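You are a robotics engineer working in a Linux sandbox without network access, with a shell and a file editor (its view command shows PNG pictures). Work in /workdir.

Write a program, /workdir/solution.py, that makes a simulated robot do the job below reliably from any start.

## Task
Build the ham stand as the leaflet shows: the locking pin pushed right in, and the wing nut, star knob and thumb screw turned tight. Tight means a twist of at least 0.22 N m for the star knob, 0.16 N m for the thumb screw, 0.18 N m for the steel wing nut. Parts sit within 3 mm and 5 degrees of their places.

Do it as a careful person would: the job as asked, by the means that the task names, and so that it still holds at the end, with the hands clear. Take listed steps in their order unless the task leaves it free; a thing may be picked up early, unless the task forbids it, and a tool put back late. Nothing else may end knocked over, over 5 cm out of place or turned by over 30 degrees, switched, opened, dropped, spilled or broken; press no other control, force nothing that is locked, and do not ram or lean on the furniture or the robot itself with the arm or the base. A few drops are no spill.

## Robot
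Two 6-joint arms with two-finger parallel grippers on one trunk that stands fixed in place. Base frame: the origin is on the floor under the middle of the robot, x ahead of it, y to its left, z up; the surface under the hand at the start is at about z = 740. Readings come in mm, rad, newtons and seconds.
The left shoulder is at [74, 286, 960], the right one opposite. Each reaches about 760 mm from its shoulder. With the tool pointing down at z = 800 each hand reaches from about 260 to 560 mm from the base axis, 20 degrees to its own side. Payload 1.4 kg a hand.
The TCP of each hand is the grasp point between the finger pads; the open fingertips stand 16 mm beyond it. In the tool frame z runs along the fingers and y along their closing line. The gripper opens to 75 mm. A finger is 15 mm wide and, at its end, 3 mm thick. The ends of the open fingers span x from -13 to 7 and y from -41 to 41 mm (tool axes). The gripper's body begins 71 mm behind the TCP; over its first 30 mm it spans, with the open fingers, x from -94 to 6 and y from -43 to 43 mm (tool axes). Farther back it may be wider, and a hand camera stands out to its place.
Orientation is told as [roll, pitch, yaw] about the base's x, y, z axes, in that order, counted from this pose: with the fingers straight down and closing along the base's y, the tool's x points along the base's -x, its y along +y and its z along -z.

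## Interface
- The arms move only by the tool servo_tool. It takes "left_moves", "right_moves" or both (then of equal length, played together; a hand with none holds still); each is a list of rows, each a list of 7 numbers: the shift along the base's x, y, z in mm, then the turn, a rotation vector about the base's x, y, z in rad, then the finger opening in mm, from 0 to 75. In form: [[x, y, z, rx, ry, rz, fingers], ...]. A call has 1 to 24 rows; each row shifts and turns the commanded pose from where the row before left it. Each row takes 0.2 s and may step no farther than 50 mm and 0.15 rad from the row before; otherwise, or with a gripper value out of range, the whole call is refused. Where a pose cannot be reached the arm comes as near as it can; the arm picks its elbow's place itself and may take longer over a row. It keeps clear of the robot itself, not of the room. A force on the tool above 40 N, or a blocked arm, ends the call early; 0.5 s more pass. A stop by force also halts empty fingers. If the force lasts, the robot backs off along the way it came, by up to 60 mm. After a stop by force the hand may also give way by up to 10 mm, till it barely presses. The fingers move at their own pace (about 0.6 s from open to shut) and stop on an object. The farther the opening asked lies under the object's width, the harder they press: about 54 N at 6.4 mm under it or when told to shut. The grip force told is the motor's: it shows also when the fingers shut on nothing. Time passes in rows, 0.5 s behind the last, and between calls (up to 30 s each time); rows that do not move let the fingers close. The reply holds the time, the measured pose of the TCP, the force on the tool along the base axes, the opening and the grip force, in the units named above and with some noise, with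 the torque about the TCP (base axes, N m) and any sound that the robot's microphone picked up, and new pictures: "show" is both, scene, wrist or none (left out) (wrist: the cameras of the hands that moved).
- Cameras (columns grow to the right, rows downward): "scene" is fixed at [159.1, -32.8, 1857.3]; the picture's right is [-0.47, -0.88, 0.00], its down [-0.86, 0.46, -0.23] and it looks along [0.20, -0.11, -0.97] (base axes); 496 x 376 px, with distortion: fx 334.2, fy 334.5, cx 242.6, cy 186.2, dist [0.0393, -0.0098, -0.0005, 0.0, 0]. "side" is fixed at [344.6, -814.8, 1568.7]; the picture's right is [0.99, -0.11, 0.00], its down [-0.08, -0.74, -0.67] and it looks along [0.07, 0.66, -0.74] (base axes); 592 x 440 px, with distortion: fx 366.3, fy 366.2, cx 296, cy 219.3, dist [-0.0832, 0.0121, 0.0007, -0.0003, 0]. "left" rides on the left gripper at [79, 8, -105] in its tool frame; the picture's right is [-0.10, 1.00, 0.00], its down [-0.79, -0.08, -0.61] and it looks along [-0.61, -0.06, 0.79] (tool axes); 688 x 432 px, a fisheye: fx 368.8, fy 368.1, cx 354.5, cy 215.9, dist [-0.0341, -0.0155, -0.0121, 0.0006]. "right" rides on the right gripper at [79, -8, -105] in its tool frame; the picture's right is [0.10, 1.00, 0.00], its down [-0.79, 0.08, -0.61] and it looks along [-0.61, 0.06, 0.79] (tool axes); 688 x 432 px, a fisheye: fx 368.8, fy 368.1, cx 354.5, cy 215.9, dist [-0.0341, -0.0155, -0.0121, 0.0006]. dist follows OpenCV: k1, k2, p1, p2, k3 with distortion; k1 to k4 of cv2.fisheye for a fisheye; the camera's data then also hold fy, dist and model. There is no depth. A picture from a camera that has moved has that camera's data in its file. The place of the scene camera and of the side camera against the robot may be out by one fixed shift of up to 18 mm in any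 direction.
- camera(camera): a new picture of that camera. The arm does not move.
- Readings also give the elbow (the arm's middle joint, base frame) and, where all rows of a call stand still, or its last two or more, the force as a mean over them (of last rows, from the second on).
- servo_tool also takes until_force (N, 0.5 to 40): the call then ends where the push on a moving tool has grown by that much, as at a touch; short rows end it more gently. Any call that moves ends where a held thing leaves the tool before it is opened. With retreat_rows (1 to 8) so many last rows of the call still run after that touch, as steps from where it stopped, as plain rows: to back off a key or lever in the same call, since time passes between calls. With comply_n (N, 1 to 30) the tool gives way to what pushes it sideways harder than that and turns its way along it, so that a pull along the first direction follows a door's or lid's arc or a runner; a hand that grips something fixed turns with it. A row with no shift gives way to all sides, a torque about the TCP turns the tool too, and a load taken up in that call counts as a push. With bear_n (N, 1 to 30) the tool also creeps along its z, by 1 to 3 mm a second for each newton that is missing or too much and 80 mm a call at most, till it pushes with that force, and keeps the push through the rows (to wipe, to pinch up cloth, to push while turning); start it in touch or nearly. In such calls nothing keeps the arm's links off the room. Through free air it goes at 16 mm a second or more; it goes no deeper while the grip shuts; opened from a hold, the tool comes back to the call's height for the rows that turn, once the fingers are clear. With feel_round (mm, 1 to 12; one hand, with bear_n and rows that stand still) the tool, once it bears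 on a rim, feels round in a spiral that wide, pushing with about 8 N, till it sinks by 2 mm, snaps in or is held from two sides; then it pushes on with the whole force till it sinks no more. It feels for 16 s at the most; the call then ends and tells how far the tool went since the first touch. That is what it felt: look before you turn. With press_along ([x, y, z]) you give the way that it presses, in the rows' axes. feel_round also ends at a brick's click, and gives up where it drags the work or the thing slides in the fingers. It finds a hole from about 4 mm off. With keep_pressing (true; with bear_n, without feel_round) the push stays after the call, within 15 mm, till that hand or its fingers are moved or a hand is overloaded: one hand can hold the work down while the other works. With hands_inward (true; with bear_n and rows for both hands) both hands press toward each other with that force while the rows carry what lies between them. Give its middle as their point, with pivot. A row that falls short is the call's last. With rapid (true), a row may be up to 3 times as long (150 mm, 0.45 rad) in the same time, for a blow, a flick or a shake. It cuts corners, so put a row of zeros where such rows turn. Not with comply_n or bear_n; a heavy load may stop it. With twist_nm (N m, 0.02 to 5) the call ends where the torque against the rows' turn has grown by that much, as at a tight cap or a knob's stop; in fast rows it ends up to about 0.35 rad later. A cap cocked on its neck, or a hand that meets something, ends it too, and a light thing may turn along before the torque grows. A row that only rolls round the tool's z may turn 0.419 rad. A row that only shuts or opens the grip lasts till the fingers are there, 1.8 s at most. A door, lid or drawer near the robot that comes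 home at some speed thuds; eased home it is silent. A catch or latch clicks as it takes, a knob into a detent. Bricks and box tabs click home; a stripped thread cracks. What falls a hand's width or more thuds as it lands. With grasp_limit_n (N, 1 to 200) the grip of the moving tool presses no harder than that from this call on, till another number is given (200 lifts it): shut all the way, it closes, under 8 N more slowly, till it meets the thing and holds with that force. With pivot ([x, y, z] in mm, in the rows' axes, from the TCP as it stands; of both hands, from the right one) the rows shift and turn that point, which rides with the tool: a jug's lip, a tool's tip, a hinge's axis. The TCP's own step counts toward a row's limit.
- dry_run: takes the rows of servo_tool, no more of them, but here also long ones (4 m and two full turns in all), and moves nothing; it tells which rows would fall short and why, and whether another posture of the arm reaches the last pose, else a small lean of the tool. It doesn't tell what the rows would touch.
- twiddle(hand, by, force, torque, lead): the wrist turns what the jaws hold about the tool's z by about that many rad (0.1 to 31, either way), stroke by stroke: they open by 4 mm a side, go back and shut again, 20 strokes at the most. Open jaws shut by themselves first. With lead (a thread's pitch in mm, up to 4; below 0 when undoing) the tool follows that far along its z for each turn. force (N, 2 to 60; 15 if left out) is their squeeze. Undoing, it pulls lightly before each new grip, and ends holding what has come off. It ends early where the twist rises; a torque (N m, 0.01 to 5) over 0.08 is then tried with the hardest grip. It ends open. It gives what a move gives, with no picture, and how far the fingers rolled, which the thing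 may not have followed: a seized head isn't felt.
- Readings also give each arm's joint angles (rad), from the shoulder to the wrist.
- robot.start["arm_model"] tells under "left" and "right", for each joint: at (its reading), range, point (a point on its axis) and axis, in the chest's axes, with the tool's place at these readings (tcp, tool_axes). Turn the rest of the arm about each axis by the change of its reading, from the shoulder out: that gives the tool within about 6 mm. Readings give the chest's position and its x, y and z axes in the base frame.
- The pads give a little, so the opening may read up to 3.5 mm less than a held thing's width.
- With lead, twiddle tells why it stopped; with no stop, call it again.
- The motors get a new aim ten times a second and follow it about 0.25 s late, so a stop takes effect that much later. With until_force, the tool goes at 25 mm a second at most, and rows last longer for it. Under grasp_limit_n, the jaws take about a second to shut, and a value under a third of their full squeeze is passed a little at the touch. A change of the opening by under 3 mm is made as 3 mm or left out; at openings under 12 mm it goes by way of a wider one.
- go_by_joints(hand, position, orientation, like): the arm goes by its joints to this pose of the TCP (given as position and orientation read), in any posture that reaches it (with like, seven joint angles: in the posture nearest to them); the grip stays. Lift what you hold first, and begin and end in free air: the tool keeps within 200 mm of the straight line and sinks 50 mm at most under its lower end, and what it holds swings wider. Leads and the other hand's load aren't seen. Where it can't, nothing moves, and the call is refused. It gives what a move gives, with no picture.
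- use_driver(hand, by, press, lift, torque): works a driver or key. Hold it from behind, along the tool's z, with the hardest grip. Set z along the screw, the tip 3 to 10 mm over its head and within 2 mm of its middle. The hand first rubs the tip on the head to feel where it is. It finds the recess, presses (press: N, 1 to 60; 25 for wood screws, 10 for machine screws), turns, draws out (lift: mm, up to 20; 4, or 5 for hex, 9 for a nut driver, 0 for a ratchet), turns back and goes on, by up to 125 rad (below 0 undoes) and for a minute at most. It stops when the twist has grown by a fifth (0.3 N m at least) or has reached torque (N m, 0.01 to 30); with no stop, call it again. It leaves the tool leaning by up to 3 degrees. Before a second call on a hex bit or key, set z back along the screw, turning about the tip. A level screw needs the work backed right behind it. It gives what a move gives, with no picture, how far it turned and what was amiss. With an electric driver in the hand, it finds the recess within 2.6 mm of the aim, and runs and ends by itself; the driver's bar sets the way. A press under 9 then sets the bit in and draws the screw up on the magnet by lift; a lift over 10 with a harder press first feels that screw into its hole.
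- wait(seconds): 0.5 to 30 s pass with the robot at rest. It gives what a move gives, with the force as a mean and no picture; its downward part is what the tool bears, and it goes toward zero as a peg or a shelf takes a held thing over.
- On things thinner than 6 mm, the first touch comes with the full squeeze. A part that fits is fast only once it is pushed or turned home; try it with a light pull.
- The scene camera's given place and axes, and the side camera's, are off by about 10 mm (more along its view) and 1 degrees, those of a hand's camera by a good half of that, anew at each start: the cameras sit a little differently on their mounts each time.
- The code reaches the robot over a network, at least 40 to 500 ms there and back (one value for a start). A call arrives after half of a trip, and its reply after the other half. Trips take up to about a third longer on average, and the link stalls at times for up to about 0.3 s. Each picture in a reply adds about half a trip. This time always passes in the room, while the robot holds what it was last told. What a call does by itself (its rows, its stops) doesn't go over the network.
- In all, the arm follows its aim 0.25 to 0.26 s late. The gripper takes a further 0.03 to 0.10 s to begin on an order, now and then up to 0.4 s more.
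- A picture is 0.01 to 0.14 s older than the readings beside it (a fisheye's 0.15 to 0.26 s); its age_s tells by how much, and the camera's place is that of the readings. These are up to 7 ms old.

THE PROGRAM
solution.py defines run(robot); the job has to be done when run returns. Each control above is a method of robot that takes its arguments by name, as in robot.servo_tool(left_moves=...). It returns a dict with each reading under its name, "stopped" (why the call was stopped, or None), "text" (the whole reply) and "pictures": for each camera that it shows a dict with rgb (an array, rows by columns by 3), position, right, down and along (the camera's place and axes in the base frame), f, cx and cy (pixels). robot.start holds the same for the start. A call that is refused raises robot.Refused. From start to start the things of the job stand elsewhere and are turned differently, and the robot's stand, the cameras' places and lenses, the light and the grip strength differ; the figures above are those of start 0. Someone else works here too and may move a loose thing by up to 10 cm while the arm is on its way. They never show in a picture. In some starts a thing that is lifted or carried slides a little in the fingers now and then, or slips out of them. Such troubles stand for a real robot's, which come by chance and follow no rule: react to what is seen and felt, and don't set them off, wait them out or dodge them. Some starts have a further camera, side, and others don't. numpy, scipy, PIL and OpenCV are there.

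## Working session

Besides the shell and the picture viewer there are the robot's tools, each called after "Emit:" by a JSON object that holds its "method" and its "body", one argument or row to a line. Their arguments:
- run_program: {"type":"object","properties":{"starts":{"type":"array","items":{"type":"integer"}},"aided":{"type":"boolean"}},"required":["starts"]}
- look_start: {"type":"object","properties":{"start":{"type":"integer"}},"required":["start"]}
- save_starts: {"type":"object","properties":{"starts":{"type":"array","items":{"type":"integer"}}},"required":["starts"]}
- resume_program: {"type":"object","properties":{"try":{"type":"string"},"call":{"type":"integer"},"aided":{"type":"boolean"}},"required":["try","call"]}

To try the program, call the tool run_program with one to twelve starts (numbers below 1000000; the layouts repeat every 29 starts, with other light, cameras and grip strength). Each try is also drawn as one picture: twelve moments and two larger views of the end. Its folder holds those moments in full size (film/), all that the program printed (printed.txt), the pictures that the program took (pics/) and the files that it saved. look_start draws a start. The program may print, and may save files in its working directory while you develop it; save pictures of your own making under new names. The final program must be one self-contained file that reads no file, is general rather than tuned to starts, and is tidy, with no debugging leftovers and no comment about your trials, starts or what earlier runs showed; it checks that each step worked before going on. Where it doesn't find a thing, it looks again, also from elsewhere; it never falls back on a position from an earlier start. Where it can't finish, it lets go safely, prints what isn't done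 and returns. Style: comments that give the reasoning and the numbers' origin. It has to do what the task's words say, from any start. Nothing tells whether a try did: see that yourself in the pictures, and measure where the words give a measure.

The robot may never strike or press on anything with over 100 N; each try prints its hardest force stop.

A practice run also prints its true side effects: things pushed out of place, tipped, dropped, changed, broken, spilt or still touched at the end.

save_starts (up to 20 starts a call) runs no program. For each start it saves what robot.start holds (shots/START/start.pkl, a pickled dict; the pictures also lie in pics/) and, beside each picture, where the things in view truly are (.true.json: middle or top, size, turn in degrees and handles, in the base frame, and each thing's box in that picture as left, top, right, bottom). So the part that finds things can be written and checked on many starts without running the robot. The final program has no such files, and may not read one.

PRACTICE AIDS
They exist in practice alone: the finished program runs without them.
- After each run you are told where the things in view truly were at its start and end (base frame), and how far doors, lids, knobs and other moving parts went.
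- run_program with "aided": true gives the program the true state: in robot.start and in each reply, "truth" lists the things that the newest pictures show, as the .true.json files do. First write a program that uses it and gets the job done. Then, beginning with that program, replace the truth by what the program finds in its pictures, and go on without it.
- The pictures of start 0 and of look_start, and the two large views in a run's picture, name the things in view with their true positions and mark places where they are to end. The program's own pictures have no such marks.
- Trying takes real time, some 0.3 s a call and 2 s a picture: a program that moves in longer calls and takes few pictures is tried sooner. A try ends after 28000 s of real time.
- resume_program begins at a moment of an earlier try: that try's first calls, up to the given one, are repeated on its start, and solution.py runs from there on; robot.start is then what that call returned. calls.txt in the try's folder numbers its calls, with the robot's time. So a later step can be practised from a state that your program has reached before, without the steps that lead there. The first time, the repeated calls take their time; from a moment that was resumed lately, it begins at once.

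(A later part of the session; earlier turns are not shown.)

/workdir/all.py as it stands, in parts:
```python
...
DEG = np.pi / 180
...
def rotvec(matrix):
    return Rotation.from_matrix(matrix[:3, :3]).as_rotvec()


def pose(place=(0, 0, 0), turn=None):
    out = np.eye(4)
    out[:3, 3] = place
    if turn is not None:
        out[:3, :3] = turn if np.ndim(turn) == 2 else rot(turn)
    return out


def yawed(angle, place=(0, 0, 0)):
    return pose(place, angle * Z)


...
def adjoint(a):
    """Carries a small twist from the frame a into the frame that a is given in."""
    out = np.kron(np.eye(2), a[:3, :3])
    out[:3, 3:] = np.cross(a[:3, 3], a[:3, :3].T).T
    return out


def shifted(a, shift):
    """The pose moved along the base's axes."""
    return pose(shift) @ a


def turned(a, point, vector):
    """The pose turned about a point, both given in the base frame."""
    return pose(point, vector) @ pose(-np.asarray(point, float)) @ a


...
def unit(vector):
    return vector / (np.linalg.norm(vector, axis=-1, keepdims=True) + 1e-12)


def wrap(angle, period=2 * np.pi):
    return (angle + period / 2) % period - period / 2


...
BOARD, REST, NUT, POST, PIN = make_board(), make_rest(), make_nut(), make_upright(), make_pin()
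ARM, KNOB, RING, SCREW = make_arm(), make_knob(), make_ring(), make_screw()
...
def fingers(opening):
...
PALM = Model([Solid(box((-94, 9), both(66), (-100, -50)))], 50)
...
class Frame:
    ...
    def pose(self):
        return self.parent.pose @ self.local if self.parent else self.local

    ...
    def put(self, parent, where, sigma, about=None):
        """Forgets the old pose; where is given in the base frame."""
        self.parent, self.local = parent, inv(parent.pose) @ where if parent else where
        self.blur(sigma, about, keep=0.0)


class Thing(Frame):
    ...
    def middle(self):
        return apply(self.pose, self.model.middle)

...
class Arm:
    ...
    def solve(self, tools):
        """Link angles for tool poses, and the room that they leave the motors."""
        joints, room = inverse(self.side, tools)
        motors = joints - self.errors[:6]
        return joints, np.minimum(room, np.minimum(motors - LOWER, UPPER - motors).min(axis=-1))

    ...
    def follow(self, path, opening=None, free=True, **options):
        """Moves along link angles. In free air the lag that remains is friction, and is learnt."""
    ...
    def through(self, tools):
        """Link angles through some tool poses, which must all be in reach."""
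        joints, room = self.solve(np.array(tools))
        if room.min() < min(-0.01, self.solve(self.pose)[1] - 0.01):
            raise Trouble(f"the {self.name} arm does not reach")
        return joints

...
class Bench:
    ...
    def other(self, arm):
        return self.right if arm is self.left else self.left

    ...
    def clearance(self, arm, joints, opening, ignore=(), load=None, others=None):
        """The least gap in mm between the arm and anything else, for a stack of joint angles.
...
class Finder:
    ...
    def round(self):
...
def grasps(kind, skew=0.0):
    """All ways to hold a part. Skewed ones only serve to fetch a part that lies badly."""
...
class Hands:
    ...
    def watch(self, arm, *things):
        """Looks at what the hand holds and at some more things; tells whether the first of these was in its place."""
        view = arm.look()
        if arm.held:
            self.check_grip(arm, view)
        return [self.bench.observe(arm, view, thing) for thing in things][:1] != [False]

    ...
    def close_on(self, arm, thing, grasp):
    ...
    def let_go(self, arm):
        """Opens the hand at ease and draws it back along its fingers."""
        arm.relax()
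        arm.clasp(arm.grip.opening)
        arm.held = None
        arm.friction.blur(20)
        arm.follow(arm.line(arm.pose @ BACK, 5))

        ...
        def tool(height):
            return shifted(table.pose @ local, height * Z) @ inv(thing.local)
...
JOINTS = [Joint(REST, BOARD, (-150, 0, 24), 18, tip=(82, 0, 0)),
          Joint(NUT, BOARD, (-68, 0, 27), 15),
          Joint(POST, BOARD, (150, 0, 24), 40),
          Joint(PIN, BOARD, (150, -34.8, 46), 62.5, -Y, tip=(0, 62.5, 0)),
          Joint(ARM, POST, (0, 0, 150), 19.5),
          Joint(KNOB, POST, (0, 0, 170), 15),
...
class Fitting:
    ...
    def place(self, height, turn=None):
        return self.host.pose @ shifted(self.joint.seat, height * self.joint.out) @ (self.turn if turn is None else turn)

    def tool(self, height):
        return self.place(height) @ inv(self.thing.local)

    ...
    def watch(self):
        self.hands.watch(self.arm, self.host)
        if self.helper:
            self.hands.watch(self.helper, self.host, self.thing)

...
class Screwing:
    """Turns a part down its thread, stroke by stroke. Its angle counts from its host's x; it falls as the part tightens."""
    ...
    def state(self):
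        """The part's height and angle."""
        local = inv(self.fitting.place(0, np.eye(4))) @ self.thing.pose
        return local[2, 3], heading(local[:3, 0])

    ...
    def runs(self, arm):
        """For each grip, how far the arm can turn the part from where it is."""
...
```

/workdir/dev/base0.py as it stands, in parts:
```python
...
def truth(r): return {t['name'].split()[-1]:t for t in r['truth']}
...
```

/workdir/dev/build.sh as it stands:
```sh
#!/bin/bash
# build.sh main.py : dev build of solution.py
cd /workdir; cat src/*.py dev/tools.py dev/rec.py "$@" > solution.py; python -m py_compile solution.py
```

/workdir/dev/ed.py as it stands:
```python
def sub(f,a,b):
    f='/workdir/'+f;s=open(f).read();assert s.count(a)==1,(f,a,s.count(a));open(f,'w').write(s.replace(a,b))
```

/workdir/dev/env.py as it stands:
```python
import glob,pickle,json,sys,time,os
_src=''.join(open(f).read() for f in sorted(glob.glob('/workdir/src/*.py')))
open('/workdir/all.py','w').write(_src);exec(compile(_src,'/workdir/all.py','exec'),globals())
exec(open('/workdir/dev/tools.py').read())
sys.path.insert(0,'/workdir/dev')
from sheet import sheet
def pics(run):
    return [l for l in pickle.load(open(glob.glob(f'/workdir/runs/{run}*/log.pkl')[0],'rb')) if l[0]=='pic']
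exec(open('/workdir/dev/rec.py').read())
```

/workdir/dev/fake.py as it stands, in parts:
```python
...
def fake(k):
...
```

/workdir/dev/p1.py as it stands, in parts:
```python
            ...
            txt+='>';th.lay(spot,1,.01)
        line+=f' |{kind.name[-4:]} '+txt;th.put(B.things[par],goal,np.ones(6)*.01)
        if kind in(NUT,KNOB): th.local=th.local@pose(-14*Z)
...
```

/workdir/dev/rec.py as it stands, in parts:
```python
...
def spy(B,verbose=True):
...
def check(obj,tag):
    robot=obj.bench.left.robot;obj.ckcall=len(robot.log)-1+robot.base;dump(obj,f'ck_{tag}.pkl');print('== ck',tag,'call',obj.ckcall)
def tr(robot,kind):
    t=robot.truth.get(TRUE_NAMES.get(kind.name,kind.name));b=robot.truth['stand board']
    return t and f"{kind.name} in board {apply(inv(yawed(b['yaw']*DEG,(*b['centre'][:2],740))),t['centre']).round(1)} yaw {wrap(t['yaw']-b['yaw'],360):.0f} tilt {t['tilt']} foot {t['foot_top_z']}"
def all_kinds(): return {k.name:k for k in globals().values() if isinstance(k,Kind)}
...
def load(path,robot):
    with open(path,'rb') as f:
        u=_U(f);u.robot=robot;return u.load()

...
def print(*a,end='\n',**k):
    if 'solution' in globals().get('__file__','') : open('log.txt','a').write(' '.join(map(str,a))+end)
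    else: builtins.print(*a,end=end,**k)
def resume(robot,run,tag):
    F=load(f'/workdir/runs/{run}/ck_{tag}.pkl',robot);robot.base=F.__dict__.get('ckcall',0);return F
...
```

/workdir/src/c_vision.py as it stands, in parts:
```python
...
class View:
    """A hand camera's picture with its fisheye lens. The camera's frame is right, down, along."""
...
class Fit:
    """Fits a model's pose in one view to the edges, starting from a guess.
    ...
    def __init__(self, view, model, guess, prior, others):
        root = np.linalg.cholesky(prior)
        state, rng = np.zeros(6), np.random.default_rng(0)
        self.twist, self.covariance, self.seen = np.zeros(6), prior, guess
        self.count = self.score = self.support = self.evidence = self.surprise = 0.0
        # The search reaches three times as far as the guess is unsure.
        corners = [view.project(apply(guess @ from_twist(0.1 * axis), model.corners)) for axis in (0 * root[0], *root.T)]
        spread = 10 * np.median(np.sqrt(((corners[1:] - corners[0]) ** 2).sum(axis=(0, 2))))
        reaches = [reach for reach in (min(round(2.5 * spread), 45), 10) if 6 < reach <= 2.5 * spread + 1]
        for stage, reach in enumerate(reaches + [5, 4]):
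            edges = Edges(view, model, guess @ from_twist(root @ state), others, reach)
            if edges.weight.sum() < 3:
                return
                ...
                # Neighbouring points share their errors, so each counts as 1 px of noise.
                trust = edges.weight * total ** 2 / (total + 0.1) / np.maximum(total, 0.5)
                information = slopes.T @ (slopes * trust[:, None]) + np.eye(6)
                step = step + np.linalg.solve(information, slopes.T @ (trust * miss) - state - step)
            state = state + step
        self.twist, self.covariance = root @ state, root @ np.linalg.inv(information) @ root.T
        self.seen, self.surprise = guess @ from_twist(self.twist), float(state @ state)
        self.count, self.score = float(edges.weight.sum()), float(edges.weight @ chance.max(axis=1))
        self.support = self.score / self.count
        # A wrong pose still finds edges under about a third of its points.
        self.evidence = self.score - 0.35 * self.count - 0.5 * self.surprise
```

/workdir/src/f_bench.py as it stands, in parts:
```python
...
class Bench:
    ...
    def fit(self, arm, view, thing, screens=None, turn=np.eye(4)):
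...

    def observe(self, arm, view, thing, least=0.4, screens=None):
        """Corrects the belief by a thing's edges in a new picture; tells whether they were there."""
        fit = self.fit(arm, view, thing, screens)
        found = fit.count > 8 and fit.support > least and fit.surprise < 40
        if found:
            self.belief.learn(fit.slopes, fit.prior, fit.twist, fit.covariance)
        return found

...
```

View /workdir/v/a.png

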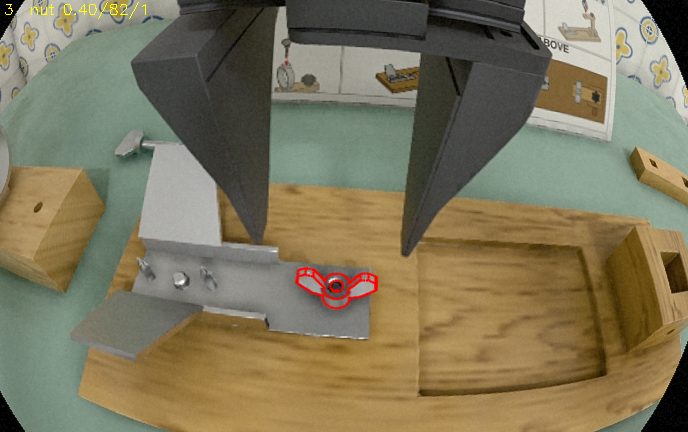

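```bash
cd /workdir && cat > /tmp/e.py <<'EOF'
import sys;sys.path.insert(0,'/workdir/dev')
from ed import sub
sub('src/c_vision.py','''        self.support = self.score / self.count
''','''        self.support = self.score / self.count
        # Beside the outline the picture tells what would be found there by chance.
        aside = place - (slopes @ step)[:, None] - np.array([-3.5, -2.5, 2.5, 3.5])[:, None, None]
        self.luck = float(edges.weight @ (strength * np.exp(-0.5 * (aside / width) ** 2)).max(axis=2).mean(axis=0)) / self.count
''')
sub('src/c_vision.py','self.support = self.evidence','self.support = self.luck = self.evidence')
EOF
python /tmp/e.py
cat > dev/f5.py <<'EOF'
from env import *
K=all_kinds();rng=np.random.default_rng(0);R=[]
for run in sys.argv[1:]:
  for run in glob.glob(f'/workdir/runs/{run}*'):
    if not os.path.exists(run+'/notes.pkl'): continue
    log=pickle.load(open(run+'/rec.pkl','rb'));N=pickle.load(open(run+'/notes.pkl','rb'))
    for n in N:
        p=log[n[0]][2]['pictures'].get(n[1])
        if not p: continue
        v=View({**p,'rgb':cv2.imdecode(p['rgb'],-1)});m=K[n[2]].model;scr=[(fingers(round(n[6]*2)/2),n[5],.8),(PALM,n[5],.8)]
        root=adjoint(pose(m.middle))*[2,2,2,.02,.02,.02];f=Fit(v,m,n[3],root@root.T*.1,scr)
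        w=[]
        for _ in range(3):
            d=unit(rng.normal(size=3)*(1,1,0))*rng.uniform(15,60);g=Fit(v,m,n[3]@pose(d),root@root.T,scr);w.append((round(g.support,2),round(g.luck,2),round(g.count),round(g.surprise)))
        print(run[-11:],n[4],f'{f.support:.2f} {f.luck:.2f}',w)
EOF
export OMP_NUM_THREADS=1; python dev/f5.py 029_start13 032 | cut -c1-150
```

```text
029_start13 l55:rest 0.50/335/1 d0.8/0.6 0.50 0.12 [(0.15, 0.06, 325, 4), (0.19, 0.07, 193, 5), (0.28, 0.1, 351, 12)]
029_start13 l59:rest 0.45/374/3 d1.2/0.3 0.45 0.13 [(0.22, 0.08, 333, 4), (0.13, 0.09, 347, 1), (0.1, 0.06, 260, 5)]
029_start13 l70:rest 0.43/343/1 d0.7/0.8 0.43 0.13 [(0.13, 0.08, 181, 2), (0.13, 0.07, 261, 7), (0.15, 0.07, 314, 4)]
029_start13 l80:rest 0.45/342/0 d0.1/0.2 0.45 0.14 [(0.21, 0.1, 297, 6), (0.18, 0.07, 276, 5), (0.13, 0.08, 240, 2)]
029_start13 l80:oard 0.62/164/6 d2.9/0.2 0.57 0.09 [(0.21, 0.09, 210, 16), (0.23, 0.06, 229, 11), (0.17, 0.06, 210, 3)]
029_start13 r81:oard 0.79/269/20 d4.2/0.5 0.73 0.08 [(0.27, 0.09, 256, 4), (0.26, 0.07, 184, 4), (0.18, 0.09, 197, 4)]
029_start13 r81:rest 0.47/240/6 d0.8/0.3 0.47 0.15 [(0.2, 0.1, 362, 2), (0.15, 0.09, 192, 6), (0.16, 0.12, 308, 8)]
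029_start13 l89:rest 0.46/343/1 d0.4/0.2 0.47 0.13 [(0.18, 0.07, 237, 1), (0.11, 0.06, 210, 2), (0.15, 0.07, 483, 5)]
029_start13 l89:oard 0.71/172/8 d2.0/0.2 0.59 0.08 [(0.19, 0.05, 207, 5), (0.18, 0.06, 226, 7), (0.14, 0.07, 204, 3)]
029_start13 r90:oard 0.77/266/8 d0.9/0.1 0.72 0.07 [(0.48, 0.07, 329, 3), (0.3, 0.09, 310, 15), (0.17, 0.11, 286, 10)]
029_start13 r90:rest 0.45/237/2 d0.5/0.2 0.46 0.16 [(0.12, 0.11, 278, 2), (0.15, 0.12, 275, 5), (0.16, 0.13, 270, 0)]
029_start13 l93:rest 0.45/338/1 d0.5/0.2 0.46 0.13 [(0.12, 0.06, 299, 4), (0.11, 0.06, 260, 3), (0.36, 0.13, 309, 24)]
029_start13 l93:oard 0.70/184/2 d0.9/0.1 0.63 0.08 [(0.24, 0.05, 209, 7), (0.21, 0.06, 220, 9), (0.17, 0.06, 134, 3)]
029_start13 r94:oard 0.74/282/4 d1.0/0.0 0.71 0.07 [(0.42, 0.06, 261, 25), (0.4, 0.08, 253, 13), (0.52, 0.08, 259, 2)]
029_start13 r94:rest 0.50/234/1 d0.2/0.1 0.49 0.16 [(0.14, 0.11, 330, 7), (0.14, 0.1, 338, 4), (0.21, 0.13, 250, 6)]
029_start13 l99:oard 0.63/266/2 d0.4/0.1 0.60 0.11 [(0.16, 0.07, 264, 5), (0.21, 0.08, 280, 18), (0.16, 0.08, 215, 3)]
029_start13 l99:rest 0.45/336/1 d0.6/0.3 0.44 0.13 [(0.17, 0.07, 213, 5), (0.17, 0.09, 279, 3), (0.14, 0.08, 374, 1)]
029_start13 r100:oard 0.73/280/7 d0.7/0.1 0.69 0.07 [(0.5, 0.08, 291, 16), (0.15, 0.1, 393, 11), (0.24, 0.08, 423, 2)]
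029_start13 r100:rest 0.51/263/4 d0.5/0.3 0.51 0.15 [(0.14, 0.09, 282, 8), (0.12, 0.09, 292, 4), (0.16, 0.1, 224, 3)]
029_start13 l104: nut 0.50/78/5 d2.8/8.0 0.50 0.16 [(0.11, 0.07, 72, 0), (0.11, 0.06, 83, 0), (0.01, 0.01, 64, 0)]
029_start13 l108: nut 0.45/82/1 d0.9/1.0 0.45 0.17 [(0.08, 0.06, 81, 0), (0.12, 0.08, 73, 2), (0.04, 0.03, 66, 1)]
029_start13 l119: nut 0.46/80/6 d0.6/5.3 0.47 0.18 [(0.08, 0.05, 80, 0), (0.05, 0.04, 55, 0), (0.02, 0.02, 72, 0)]
029_start13 l122: nut 0.41/80/0 d0.1/0.4 0.42 0.15 [(0.08, 0.05, 94, 2), (0.01, 0.01, 82, 0), (0.04, 0.02, 76, 0)]
029_start13 l122:oard 0.00/0/0 d0.0/0.0 0.00 0.00 [(0.0, 0.0, 0, 0), (0.0, 0.0, 0, 0), (0.0, 0.0, 0, 0)]
029_start13 l129: nut 0.44/76/1 d0.9/4.6 0.44 0.14 [(0.14, 0.08, 77, 0), (0.04, 0.01, 54, 2), (0.04, 0.02, 65, 1)]
029_start13 l131: nut 0.38/74/1 d0.5/0.9 0.38 0.10 [(0.01, 0.01, 82, 0), (0.01, 0.01, 73, 0), (0.13, 0.06, 59, 3)]
/032_start3 r3: nut 0.40/82/1 d0.9/0.4 0.40 0.13 [(0.11, 0.07, 58, 0), (0.11, 0.07, 79, 0), (0.13, 0.08, 86, 1)]
```

```bash
cd /workdir && cat > /tmp/e.py <<'EOF'
import sys;sys.path.insert(0,'/workdir/dev')
from ed import sub
sub('src/c_vision.py','''        # Beside the outline the picture tells what would be found there by chance.
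        aside = place - (slopes @ step)[:, None] - np.array([-3.5, -2.5, 2.5, 3.5])[:, None, None]
        self.luck = float(edges.weight @ (strength * np.exp(-0.5 * (aside / width) ** 2)).max(axis=2).mean(axis=0)) / self.count
''','')
sub('src/c_vision.py','self.support = self.luck = self.evidence','self.support = self.evidence')
sub('src/f_bench.py','''        found = fit.count > 8 and fit.support > least and''','''        # A steel part shows a third of its edges or more, a wooden one half; a wrong pose finds about half as many.
        least = least or (0.4 if thing.kind.colour == "wood" else 0.26)
        found = fit.count > 8 and fit.support > least and''')
sub('src/f_bench.py','least=0.4,','least=None,')
EOF
python /tmp/e.py; dev/build.sh dev/m8.py
```

```text
(no output)
```

Emit:
{"method": "resume_program", "body": {
  "try": "031_start3",
  "call": 136,
  "aided": true
}}

```text
start 3: the program ran to its end; ended at 651 s after 147 calls; force stops 0; side effects: none; picture: runs/033_start3/film.png
truly, at the start (base frame, mm): stand board middle [419.0, -87.0, 772.0], turned -89.0 degrees; spiked rest middle [297.0, 373.0, 765.0], turned 109.0 degrees; upright middle [517.0, 404.0, 832.0], turned -123.0 degrees; locking pin middle [293.0, -328.0, 751.0], turned 163.0 degrees; wooden arm middle [585.0, -402.0, 750.0], turned -101.0 degrees; hoof ring middle [442.0, 259.0, 818.0], turned -91.0 degrees; steel wing nut middle [295.0, -99.0, 747.0], turned -139.0 degrees; star knob middle [456.0, -363.0, 751.0], turned 128.0 degrees; thumb screw middle [547.0, 155.0, 748.0], turned 176.0 degrees; pine holder middle [442.0, 264.0, 762.0], turned -91.0 degrees; leaflet middle [722.0, -101.0, 873.0], turned -88.0 degrees
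truly, at the end (base frame, mm): stand board middle [419.0, -87.0, 772.0], turned -89.0 degrees; spiked rest middle [418.0, 29.0, 789.0], turned -89.0 degrees; upright middle [517.0, 404.0, 832.0], turned -123.0 degrees; locking pin middle [293.0, -328.0, 751.0], turned 163.0 degrees; wooden arm middle [585.0, -402.0, 750.0], turned -101.0 degrees; hoof ring middle [442.0, 259.0, 818.0], turned -91.0 degrees; steel wing nut middle [418.0, -19.0, 780.0], turned 10.0 degrees; star knob middle [456.0, -363.0, 751.0], turned 128.0 degrees; thumb screw middle [547.0, 155.0, 748.0], turned 176.0 degrees; pine holder middle [442.0, 264.0, 762.0], turned -91.0 degrees; leaflet middle [722.0, -101.0, 873.0], turned -88.0 degrees
```

```bash
cd /workdir && cat runs/033*/log.txt | cut -c1-170
```

```text
stroke 0 run 80 lean 0 h 6.24 a 180
shut 14 F [-2.8 -0.3  2.6] T [-0.06, -0.04, -0.02] lag [ 8. 24.  1.  1.  1.  4.] op 34.6 None None
  t 1.00 got 0.987 15 F [2.3 2.  0. ] T [0.02, -0.13, 0.07] lag [ -2. -35.  22. -10. -11.  19.] op 34.6 None None
  t 1.40 got 1.389 16 F [ 2.9  1.6 -1.8] T [0.01, 0.06, 0.08] lag [ 12. -33.  21. -11.  10.   9.] op 34.6 None None
  after 6.54 -1.3 wing nut in board [-68.    0.2  43. ] yaw 98 tilt 0 foot [773.0, 794.0] [419.0, -87.0, 772.0] -89.0
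stroke 1 run 180 lean 0 h 6.68 a 98
shut 30 F [-1.4 -1.9  0.2] T [0.01, 0.0, 0.04] lag [ 13. -13.  20. -27.   4.  -2.] op 34.8 None None
  t 1.00 got 0.991 31 F [-4.  -3.2 -0.2] T [0.06, 0.12, 0.02] lag [ 4. 14. -1. -5. 14. 17.] op 34.8 None None
  t 2.00 got 1.990 32 F [4.  3.2 0. ] T [-0.06, 0.03, 0.08] lag [ -1. -27.  15.  -9.   2.  13.] op 34.8 None None
  t 3.00 got 2.975 33 F [2.6 0.6 1.1] T [0.06, -0.32, 0.05] lag [ 10. -32.  27. -15.  -2.  20.] op 34.8 None None
  t 3.14 got 3.127 34 F [ 1.3  1.3 -0.1] T [0.02, -0.23, 0.07] lag [ 12. -32.  27. -16. -12.  14.] op 34.8 None None
  after 6.39 0.2 wing nut in board [-68.    0.2  43. ] yaw -81 tilt 0 foot [772.0, 794.0] [419.0, -87.0, 772.0] -89.0
stroke 2 run 180 lean 0 h 6.41 a -81
shut 53 F [-1.1  0.4  2.3] T [0.04, -0.09, 0.05] lag [  8.  13.  16. -14.  16.  -1.] op 34.8 None None
  t 1.00 got 0.989 54 F [-3.3 -2.   0. ] T [-0.02, 0.17, 0.07] lag [ 1. 14.  2. -3. 14. 14.] op 34.8 None None
  t 2.00 got 1.990 55 F [3.4 2.4 0.1] T [-0.05, 0.05, 0.08] lag [ -1. -28.  20. -17.   7.  11.] op 34.8 None None
  t 3.00 got 2.976 56 F [1.3 0.1 0. ] T [0.24, -0.53, 0.02] lag [ 10. -31.  29. -26. -13.  18.] op 34.8 None None
  t 3.14 got 3.133 57 F [3.4 2.1 0.4] T [-0.02, 0.04, 0.08] lag [ 11. -30.  26. -26. -11.   6.] op 34.6 None None
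  after 6.06 -0.3 wing nut in board [-68.    0.2  42. ] yaw 99 tilt 0 foot [772.0, 793.0] [419.0, -87.0, 772.0] -89.0
stroke 3 run 180 lean 0 h 6.05 a 100
shut 77 F [-0.6  0.4  0.3] T [-0.07, -0.01, -0.06] lag [ 11. -14.  19. -13.   4. -13.] op 34.8 None None
  t 1.00 got 0.992 78 F [-4.9 -3.   0.6] T [0.2, 0.05, 0.08] lag [  3.  11.   8. -24.  12.  14.] op 34.8 None None
  t 2.00 got 1.990 79 F [ 3.5  3.3 -0.2] T [-0.03, 0.04, 0.05] lag [  2. -40.  35. -24.   9.  14.] op 34.8 None None
  t 3.00 got 2.982 80 F [ 1.   1.  -0.8] T [0.16, -0.3, 0.07] lag [ 12. -34.  26. -15.   3.  14.] op 34.8 None None
  t 3.14 got 3.135 81 F [2.2 0.5 0.9] T [0.02, -0.03, 0.06] lag [ 12. -36.  30. -21.   2.   6.] op 34.8 None None
  after 5.59 -0.3 wing nut in board [-68.    0.2  42. ] yaw -80 tilt 0 foot [771.0, 793.0] [419.0, -87.0, 772.0] -89.0
stroke 4 run 180 lean 0 h 5.59 a -80
shut 102 F [ 2.5  2.5 -0.2] T [-0.03, 0.02, 0.03] lag [ 12. -45.  34. -25.   5.   5.] op 34.8 None None
  t 1.00 got 0.987 103 F [-2.5 -2.5  1.3] T [-0.07, 0.18, 0.03] lag [ 5. 15.  3. -1.  3. 17.] op 34.8 None None
  t 2.00 got 1.992 104 F [2.9 2.6 0. ] T [0.04, 0.02, 0.02] lag [  1. -36.  28. -20.   8.   9.] op 34.8 None None
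  t 3.00 got 2.986 105 F [ 3.2  2.6 -0.8] T [-0.15, -0.02, 0.05] lag [ 11. -34.  28. -15.   2.   6.] op 34.8 None None
  t 3.14 got 3.140 106 F [3.4 2.1 0.7] T [0.0, -0.01, 0.07] lag [ 11. -35.  30. -18.   1.  -2.] op 34.8 None None
  after 5.21 0.3 wing nut in board [-68.    0.2  41. ] yaw 100 tilt 0 foot [771.0, 792.0] [419.0, -87.0, 772.0] -89.0
stroke 5 run 180 lean 0 h 5.21 a 100
shut 120 F [-0.4 -1.6 -0.1] T [-0.16, -0.08, 0.0] lag [ 10.  -8.  13. -21.   4. -10.] op 34.8 None None
  t 1.00 got 0.987 121 F [-0.3  0.6  2.3] T [-0.07, 0.18, 0.02] lag [ 2. 18.  8. -8. 14. 12.] op 34.8 None None
  t 2.00 got 1.985 122 F [4.2 2.8 0.5] T [-0.2, 0.05, 0.06] lag [ -1. -25.  31. -23.   6.  11.] op 34.8 None None
  t 3.00 got 2.979 123 F [2.5 0.8 1.7] T [-0.14, -0.13, 0.06] lag [ 11. -23.  31. -19.   5.  12.] op 34.8 None None
  t 3.14 got 3.138 124 F [3.6 2.2 0.2] T [-0.07, 0.01, 0.07] lag [ 10. -24.  33. -24.   5.  -3.] op 34.8 None None
  after 4.72 -0.3 wing nut in board [-68.    0.2  41. ] yaw -80 tilt 0 foot [770.0, 792.0] [419.0, -87.0, 772.0] -89.0
stroke 6 run 180 lean 0 h 4.65 a -80
shut 139 F [-0.7 -1.6  2. ] T [0.02, 0.03, 0.04] lag [  8.  16.  29. -17.   3.  -1.] op 34.8 None None
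  t 1.00 got 0.993 140 F [-2.9 -2.   0.3] T [-0.01, 0.19, 0.03] lag [ 2. 21.  5.  0. 14. 10.] op 34.8 None None
  t 2.00 got 1.991 141 F [3.2 3.1 1.1] T [0.16, -0.16, 0.05] lag [ -1. -32.  43. -26.   7.   9.] op 34.8 None None
  t 3.00 got 2.992 142 F [3.  1.8 1. ] T [-0.03, -0.08, 0.04] lag [ 10. -24.  29. -14.   5.   1.] op 34.8 None None
  t 3.14 got -3.138 143 F [ 2.6  1.9 -0.6] T [-0.17, 0.08, 0.03] lag [ 11. -22.  25. -10. -10.  -5.] op 34.8 None None
  after 4.76 -0.5 wing nut in board [-68.    0.2  40. ] yaw 99 tilt 0 foot [770.0, 791.0] [419.0, -87.0, 772.0] -89.0
{'name': 'steel wing nut', 'centre': [418.0, -19.0, 780.0], 'size': [36.0, 14.0, 21.0], 'yaw': 10.0, 'tilt': 0, 'foot_top_z': [770.0, 791.0]}
== ck end1 call 283
calls 148 pics 0 real 133 robot 126 clock 651.0
```

```bash
cd /workdir && cat dev/fake.py; cat > dev/p3.py <<'EOF'
from fake import *
for k in map(int,sys.argv[1:] or range(29)):
    B=fake(k);line=f'{k:2d} {B.things[BOARD].middle[:2].round()}';t0=time.time()
    for J in JOINTS:
        th=B.things[J.kind];host=B.things[J.host];th.put(host,host.pose@J.seat,np.ones(6)*.01)
        if J.kind in(NUT,KNOB,SCREW):
            kind=J.kind;m,ax,w=kind.pinches[0]
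            holds=[g for g in grasps(kind) if g.depth==5 and g.tool[2,2]<.01 and g.width==w and g.tool[:3,1]@ax>.99]
            ang=np.arange(0,360,5)*DEG;line+=f' |{kind.name[-4:]} '
            for arm in B.arms:
                res=[]
                for g in holds:
                    T=np.array([th.pose@pose(3*Z)@yawed(a)@g.tool for a in ang]);j,room=arm.solve(T);ok=room>.05
                    if ok.any(): ok[ok]=B.clearance(arm,j[ok],g.opening,(th,B.other(arm)))>2
                    best=run=0
                    for i in range(144):
                        run=run+1 if ok[i%72] and (run==0 or abs(j[i%72]-j[(i-1)%72]).max()<.5) else 0;best=max(best,run)
                    res.append(((best-1)*5,round(np.arccos(-g.tool[2,2])/DEG)))
                line+=f'{arm.name[0]}{max(res,key=lambda r:r[0]-r[1]/10)} '
    print(line,flush=True)
EOF
export OMP_NUM_THREADS=1; python dev/p3.py
```

```text
from env import *
def truth_of(k):
    T={}
    for f in glob.glob(f'/workdir/shots/{k}/pics/*.true.json')+glob.glob(f'/workdir/shots/{k}/*.true.json'):
        d=json.load(open(f));d=d if isinstance(d,list) else d.get('things',d)
        for t in d: T[t['name']]=t
    return T
def fake(k):
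    R=Replay('013_start0');Bench.find_mount=lambda *a:None;B=Bench(R);T=truth_of(k);B.floor=TABLE;B.area=np.array([[200,-700],[930,540]])
    for kind in (BOARD,REST,NUT,POST,PIN,ARM,KNOB,RING,SCREW,HOLDER,LEAFLET):
        t=T.get(TRUE_NAMES.get(kind.name,kind.name))
        if not t: continue
        P=yawed(t['yaw']*DEG+(np.pi if kind is LEAFLET else 0))@(lying(X) if t['tilt']>45 and kind is not LEAFLET else np.eye(4))
        P=shifted(P,np.r_[t['centre'][:2],0]-apply(P,kind.model.middle)*(1,1,0))
        P=shifted(P,Z*(t['foot_top_z'][0]-apply(P,kind.model.corners)[:,2].min()+(6 if kind is BOARD else 0)))
        B.add(kind).lay(P,1,.01)
    return B
GOALS=[(REST,BOARD,pose((-150,0,24)),Z*35),(NUT,BOARD,pose((-68,0,41)),Z*20),(POST,BOARD,pose((150,0,29)),Z*50),(PIN,BOARD,pose((150,-34.8,46)),-Y*75),
 (ARM,POST,pose((0,0,150)),Z*50),(KNOB,POST,pose((0,0,184)),Z*20),(RING,ARM,pose((-80,0,20)),Z*35),(SCREW,RING,pose((0,0,85)),Z*20)]
 0 [ 494. -150.] | nut l(130, 52) r(230, 8)  |knob l(50, 90) r(170, 8)  |crew l(95, 90) r(135, 52) 
 1 [565. -37.] | nut l(135, 52) r(115, 52)  |knob l(80, 90) r(140, 68)  |crew l(110, 90) r(130, 75) 
 2 [384. -56.] | nut l(230, 8) r(225, 8)  |knob l(125, 75) r(245, 7)  |crew l(130, 75) r(135, 30) 
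 3 [419. -87.] | nut l(225, 8) r(230, 8)  |knob l(120, 90) r(240, 0)  |crew l(125, 82) r(140, 45) 
 4 [510. -70.] | nut l(150, 52) r(150, 38)  |knob l(100, 90) r(160, 23)  |crew l(120, 90) r(140, 75) 
 5 [485. -23.] | nut l(230, 8) r(145, 38)  |knob l(120, 82) r(165, 15)  |crew l(120, 75) r(140, 68) 
 6 [410.  30.] | nut l(230, 8) r(155, 30)  |knob l(140, 75) r(235, 0)  |crew l(135, 68) r(135, 52) 
 7 [478. -80.] | nut l(105, 52) r(230, 8)  |knob l(155, 23) r(135, 68)  |crew l(135, 75) r(135, 68) 
 8 [ 367. -169.] | nut l(230, 8) r(230, 8)  |knob l(95, 82) r(245, 0)  |crew l(120, 82) r(140, 38) 
 9 [377.  24.] | nut l(230, 8) r(230, 8)  |knob l(140, 68) r(235, 0)  |crew l(135, 60) r(140, 60) 
10 [ 538. -127.] | nut l(120, 52) r(150, 38)  |knob l(50, 90) r(150, 30)  |crew l(90, 90) r(135, 68) 
11 [561.  24.] | nut l(145, 30) r(95, 52)  |knob l(120, 90) r(140, 68)  |crew l(120, 82) r(125, 75) 
12 [475. -35.] | nut l(230, 8) r(160, 23)  |knob l(120, 90) r(170, 15)  |crew l(120, 82) r(140, 68) 
13 [483. -39.] | nut l(210, 15) r(145, 38)  |knob l(120, 82) r(230, 8)  |crew l(120, 75) r(135, 52) 
14 [ 520. -104.] | nut l(130, 52) r(155, 30)  |knob l(80, 90) r(155, 23)  |crew l(110, 90) r(135, 60) 
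15 [586. -65.] | nut l(45, 52) r(145, 52)  |knob l(130, 68) r(120, 90)  |crew l(125, 82) r(120, 82) 
16 [460. -20.] | nut l(230, 8) r(160, 38)  |knob l(125, 82) r(230, 8)  |crew l(125, 75) r(135, 52) 
17 [508. -23.] | nut l(195, 15) r(135, 52)  |knob l(120, 82) r(155, 23)  |crew l(120, 82) r(135, 68) 
18 [ 465. -157.] | nut l(140, 52) r(225, 8)  |knob l(65, 90) r(230, 8)  |crew l(105, 90) r(140, 52) 
19 [ 337. -146.] | nut l(215, 8) r(220, 15)  |knob l(120, 90) r(250, 7)  |crew l(125, 82) r(140, 30) 
20 [474. -22.] | nut l(230, 8) r(145, 38)  |knob l(125, 82) r(230, 8)  |crew l(120, 75) r(135, 52) 
21 [ 484. -108.] | nut l(145, 52) r(225, 8)  |knob l(95, 90) r(230, 8)  |crew l(115, 90) r(135, 52) 
22 [427. -17.] | nut l(155, 30) r(230, 8)  |knob l(235, 0) r(135, 75)  |crew l(135, 52) r(135, 68) 
23 [457.  -8.] | nut l(155, 38) r(230, 8)  |knob l(155, 30) r(120, 75)  |crew l(140, 68) r(125, 75) 
24 [ 460. -139.] | nut l(150, 52) r(230, 8)  |knob l(75, 90) r(230, 8)  |crew l(120, 90) r(140, 52) 
25 [465. -85.] | nut l(210, 15) r(230, 8)  |knob l(115, 90) r(230, 8)  |crew l(120, 82) r(140, 52) 
26 [ 425. -153.] | nut l(155, 30) r(230, 8)  |knob l(90, 90) r(235, 0)  |crew l(120, 90) r(140, 45) 
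27 [ 465. -112.] | nut l(155, 30) r(225, 8)  |knob l(95, 90) r(230, 8)  |crew l(120, 90) r(140, 60) 
28 [415. -30.] | nut l(230, 8) r(225, 8)  |knob l(130, 75) r(235, 0)  |crew l(130, 75) r(140, 52) 
```

```bash
cd /workdir && cat > dev/m8.py <<'EOF'

@guarded
def run(robot):
    W=resume(robot,'033_start3','end1');B=W.bench;spy(B,False);arm=W.arm;H=W.hands
    S=Screwing(W);S.opening=S.holds[0].opening;th=W.thing
    h,a=S.state();th.put(W.host,W.place(3.2,yawed(a)),[.05,.05,.1,.002,.002,.05])
    def rep(tag):
        r=robot.last;t=robot.truth['steel wing nut']
        print(tag,len(robot.log)-1,'F',arm.force,'T',r[arm.name+'_torque'],'lag',np.round((arm.command-arm.motors)*1000),'op',arm.opening,r['stopped'],r.get('sound'))
    for n in range(16):
        r=S.runs(arm);k=np.argmax(np.minimum(r,190*DEG)+.5*np.array([-g.tool[2,2] for g in S.holds]));g=S.holds[k]
        H.close_on(arm,th,g);h,a=S.state();print('stroke',n,'run',round(r[k]/DEG),'lean',round(np.arccos(-g.tool[2,2])/DEG),'h',round(h,2),'a',round(a/DEG))
        if n>=4: check(W,f'shut{n}')
        start=arm.pose;c=th.pose[:3,3];ts=np.arange(.1,r[k],.1)
        st=arm.follow(arm.through([shifted(turned(start,c,-u*W.out),-u/2/np.pi*W.out) for u in ts]),free=False,twist_nm=.12)
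        got=(-rotvec(arm.pose[:3,:3]@start[:3,:3].T)@W.out+1)%(2*np.pi)-1
        rep(f'  got {got:.3f}')
        if st: print(robot.last['text'])
        th.put(W.host,W.place(h-got/2/np.pi,yawed(a-got)),[.05,.05,.1,.002,.002,.1])
        H.let_go(arm)
        if st: break
    H.watch(arm,W.host,th);print('  after',np.round(S.state()[0],2),round(wrap(S.state()[1]-a+got)/DEG,1),tr(robot,NUT))
    print(robot.truth['steel wing nut']);check(W,'end1')
EOF
dev/build.sh dev/m8.py
```

```text
(no output)
```

Emit:
{"method": "resume_program", "body": {
  "try": "033_start3",
  "call": 283,
  "aided": true
}}

```text
start 3: the program ran to its end; ended at 713 s after 29 calls; force stops 0; side effects: none; picture: runs/034_start3/film.png
truly, at the start (base frame, mm): stand board middle [419.0, -87.0, 772.0], turned -89.0 degrees; spiked rest middle [297.0, 373.0, 765.0], turned 109.0 degrees; upright middle [517.0, 404.0, 832.0], turned -123.0 degrees; locking pin middle [293.0, -328.0, 751.0], turned 163.0 degrees; wooden arm middle [585.0, -402.0, 750.0], turned -101.0 degrees; hoof ring middle [442.0, 259.0, 818.0], turned -91.0 degrees; steel wing nut middle [295.0, -99.0, 747.0], turned -139.0 degrees; star knob middle [456.0, -363.0, 751.0], turned 128.0 degrees; thumb screw middle [547.0, 155.0, 748.0], turned 176.0 degrees; pine holder middle [442.0, 264.0, 762.0], turned -91.0 degrees; leaflet middle [722.0, -101.0, 873.0], turned -88.0 degrees
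truly, at the end (base frame, mm): stand board middle [419.0, -87.0, 772.0], turned -89.0 degrees; spiked rest middle [417.0, 29.0, 789.0], turned -89.0 degrees; upright middle [517.0, 404.0, 832.0], turned -123.0 degrees; locking pin middle [293.0, -328.0, 751.0], turned 163.0 degrees; wooden arm middle [585.0, -402.0, 750.0], turned -101.0 degrees; hoof ring middle [442.0, 259.0, 818.0], turned -91.0 degrees; steel wing nut middle [418.0, -19.0, 780.0], turned -168.0 degrees; star knob middle [456.0, -363.0, 751.0], turned 128.0 degrees; thumb screw middle [547.0, 155.0, 748.0], turned 176.0 degrees; pine holder middle [442.0, 264.0, 762.0], turned -91.0 degrees; leaflet middle [722.0, -101.0, 873.0], turned -88.0 degrees
```

```bash
cd /workdir && cat runs/034*/log.txt | cut -c1-270
```

```text
stroke 0 run 180 lean 0 h 3.2 a 99
  got 3.085 12 F [1.5 0.5 2. ] T [0.14, -0.12, 0.07] lag [ 15. -24.  32. -22.  -3.   7.] op 34.8 None None
stroke 1 run 180 lean 0 h 2.72 a -77
  [25] STOP stopped in row 4 (right hand): the torque grew by the amount asked; the commanded pose is now the measured one
  got 0.064 25 F [0.6 1.7 3. ] T [0.16, -0.5, -0.07] lag [0. 0. 0. 0. 0. 0.] op 34.8 stopped in row 4 (right hand): the torque grew by the amount asked; the commanded pose is now the measured one None
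clock: 706.0
left_position: [252.9, 382.2, 1016.3]
left_orientation: [-0.012, -0.131, 0.412]
left_ft_force: [0.2, -0.2, -0.5]
left_torque: [0.0, 0.01, -0.02]
left_opening: 55.4
left_gripper_force: 0.0
left_joint angles: [-0.412, -0.18, 0.0, 1.829, 1.36, 1.559, -0.002]
left_elbow: [35.0, 288.9, 1220.0]
right_position: [418.2, -14.7, 791.0]
right_orientation: [0.002, -0.01, 1.758]
right_ft_force: [0.6, 1.7, 3.0]
right_torque: [0.16, -0.5, -0.07]
right_opening: 34.8
right_gripper_force: 54.7
right_joint angles: [0.75, 0.976, 0.0, 1.141, 1.019, 1.562, -1.007]
right_elbow: [234.9, -137.0, 1107.9]
right joints allow a turn about the tool's z of: [3.142, -0.873]
chest position: [0.0, -0.0, 960.1]
chest axes: [[1.0, 0.0, 0.0001], [0.0, 1.0, 0.0], [-0.0001, 0.0, 1.0]]
stopped in row 4 (right hand): the torque grew by the amount asked; the commanded pose is now the measured one
  after 2.71 0.0 wing nut in board [-68.    0.2  40. ] yaw -79 tilt 0 foot [769.0, 791.0]
{'name': 'steel wing nut', 'centre': [418.0, -19.0, 780.0], 'size': [36.0, 14.0, 21.0], 'yaw': -168.0, 'tilt': 0, 'foot_top_z': [769.0, 791.0]}
== ck end1 call 312
calls 30 pics 0 real 32 robot 29 clock 712.5
```

```bash
cd /workdir && cat > dev/m8.py <<'EOF'

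@guarded
def run(robot):
    W=resume(robot,'034_start3','end1');B=W.bench;spy(B,False);arm=W.arm;H=W.hands
    S=Screwing(W);S.opening=S.holds[0].opening;th=W.thing
    def rep(tag):
        r=robot.last;t=robot.truth['steel wing nut']
        print(tag,len(robot.log)-1+robot.base,'F',arm.force,'T',r[arm.name+'_torque'],'lag',np.round((arm.command-arm.motors)*1000),'op',arm.opening,(r['stopped'] or '')[:30],[l for l in r['text'].splitlines() if 'sound' in l or 'hear' in l])
    for n in range(8):
        r=S.runs(arm);k=np.argmax(np.minimum(r,190*DEG)+.5*np.array([-g.tool[2,2] for g in S.holds]));g=S.holds[k]
        H.close_on(arm,th,g);h,a=S.state();print('stroke',n,'run',round(r[k]/DEG),'lean',round(np.arccos(-g.tool[2,2])/DEG),'h',round(h,2),'a',round(a/DEG))
        check(W,f'shut{n}')
        start=arm.pose;c=th.pose[:3,3];t=0;tight=0
        while t<r[k]-.1:
            ts=np.arange(.1,r[k],.1) if n<3 else [t+(.025 if tight else .1)]
            st=arm.follow(arm.through([shifted(turned(start,c,-u*W.out),-u/2/np.pi*W.out) for u in ts]),free=False);t=ts[-1]
            got=(-rotvec(arm.pose[:3,:3]@start[:3,:3].T)@W.out+1)%(2*np.pi)-1
            if n<3 or t-got>.02 or tight: rep(f'  t {t:.3f} got {got:.3f}')
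            tight+=t-got>.03
            if t-got>.25 or tight>40: break
        th.put(W.host,W.place(h-got/2/np.pi,yawed(a-got)),[.05,.05,.1,.002,.002,.1])
        H.let_go(arm)
        if tight: break
    H.watch(arm,W.host,th);print('  after',np.round(S.state()[0],2),round(wrap(S.state()[1]-a+got)/DEG,1),tr(robot,NUT),robot.last['text'][-300:])
    print(robot.truth['steel wing nut']);check(W,'end1')
EOF
dev/build.sh dev/m8.py
```

```text
(no output)
```

Emit:
{"method": "resume_program", "body": {
  "try": "034_start3",
  "call": 312,
  "aided": true
}}

```text
start 3: the program ran to its end; ended at 720 s after 5 calls; force stops 0; side effects: none; picture: runs/035_start3/film.png
truly, at the start (base frame, mm): stand board middle [419.0, -87.0, 772.0], turned -89.0 degrees; spiked rest middle [297.0, 373.0, 765.0], turned 109.0 degrees; upright middle [517.0, 404.0, 832.0], turned -123.0 degrees; locking pin middle [293.0, -328.0, 751.0], turned 163.0 degrees; wooden arm middle [585.0, -402.0, 750.0], turned -101.0 degrees; hoof ring middle [442.0, 259.0, 818.0], turned -91.0 degrees; steel wing nut middle [295.0, -99.0, 747.0], turned -139.0 degrees; star knob middle [456.0, -363.0, 751.0], turned 128.0 degrees; thumb screw middle [547.0, 155.0, 748.0], turned 176.0 degrees; pine holder middle [442.0, 264.0, 762.0], turned -91.0 degrees; leaflet middle [722.0, -101.0, 873.0], turned -88.0 degrees
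truly, at the end (base frame, mm): stand board middle [419.0, -87.0, 772.0], turned -89.0 degrees; spiked rest middle [417.0, 29.0, 789.0], turned -89.0 degrees; upright middle [517.0, 404.0, 832.0], turned -123.0 degrees; locking pin middle [293.0, -328.0, 751.0], turned 163.0 degrees; wooden arm middle [585.0, -402.0, 750.0], turned -101.0 degrees; hoof ring middle [442.0, 259.0, 818.0], turned -91.0 degrees; steel wing nut middle [418.0, -19.0, 780.0], turned -168.0 degrees; star knob middle [456.0, -363.0, 751.0], turned 128.0 degrees; thumb screw middle [547.0, 155.0, 748.0], turned 176.0 degrees; pine holder middle [442.0, 264.0, 762.0], turned -91.0 degrees; leaflet middle [722.0, -101.0, 873.0], turned -88.0 degrees
EXC <run_path>.Trouble: the wing nut is not where it was
```

```bash
cd /workdir && cat runs/035*/log.txt | cut -c1-200
```

```text
close_on:1648 < run:2009 < run:1995 Trouble('the wing nut is not where it was')
calls 6 pics 0 real 5 robot 4 clock 719.6
```

```bash
cd /workdir && export OMP_NUM_THREADS=1; python - <<'EOF'
import pickle
for r in ('034','035'): print([n[4] for n in pickle.load(open(f'runs/{r}_start3/notes.pkl','rb'))])
EOF
python dev/show.py 035 big nut pad40 3 5
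```

```text
['r3: nut 0.34/81/1 d0.8/0.3', 'r7: nut 0.39/92/1 d0.4/0.5', 'r18: nut 0.34/79/1 d1.1/0.3', 'r21: nut 0.37/92/1 d0.5/0.2', 'r29:oard 0.49/244/19 d2.5/0.8', 'r29: nut 0.22/80/2 d0.2/3.6']
['r2: nut 0.41/71/2 d0.7/0.3', 'r5: nut 0.16/90/1 d0.6/0.3']
```

View /workdir/v/a.png

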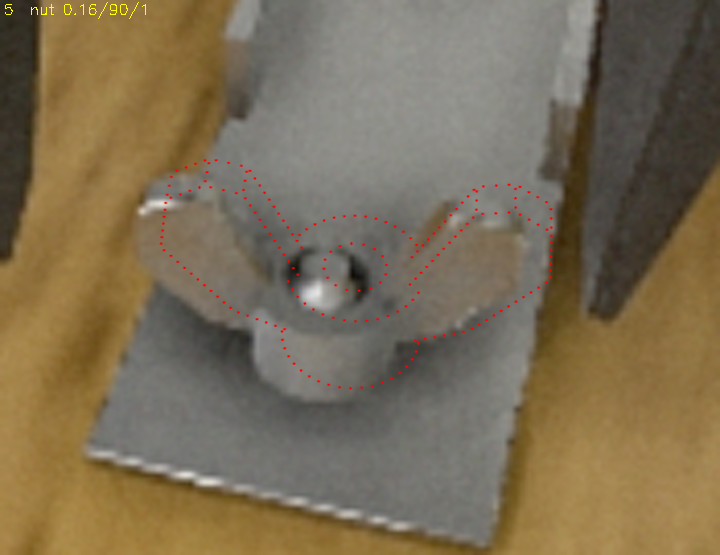

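```bash
cd /workdir && export OMP_NUM_THREADS=1; python dev/show.py 035 big nut pad60 2 5
```

```text
(no output)
```

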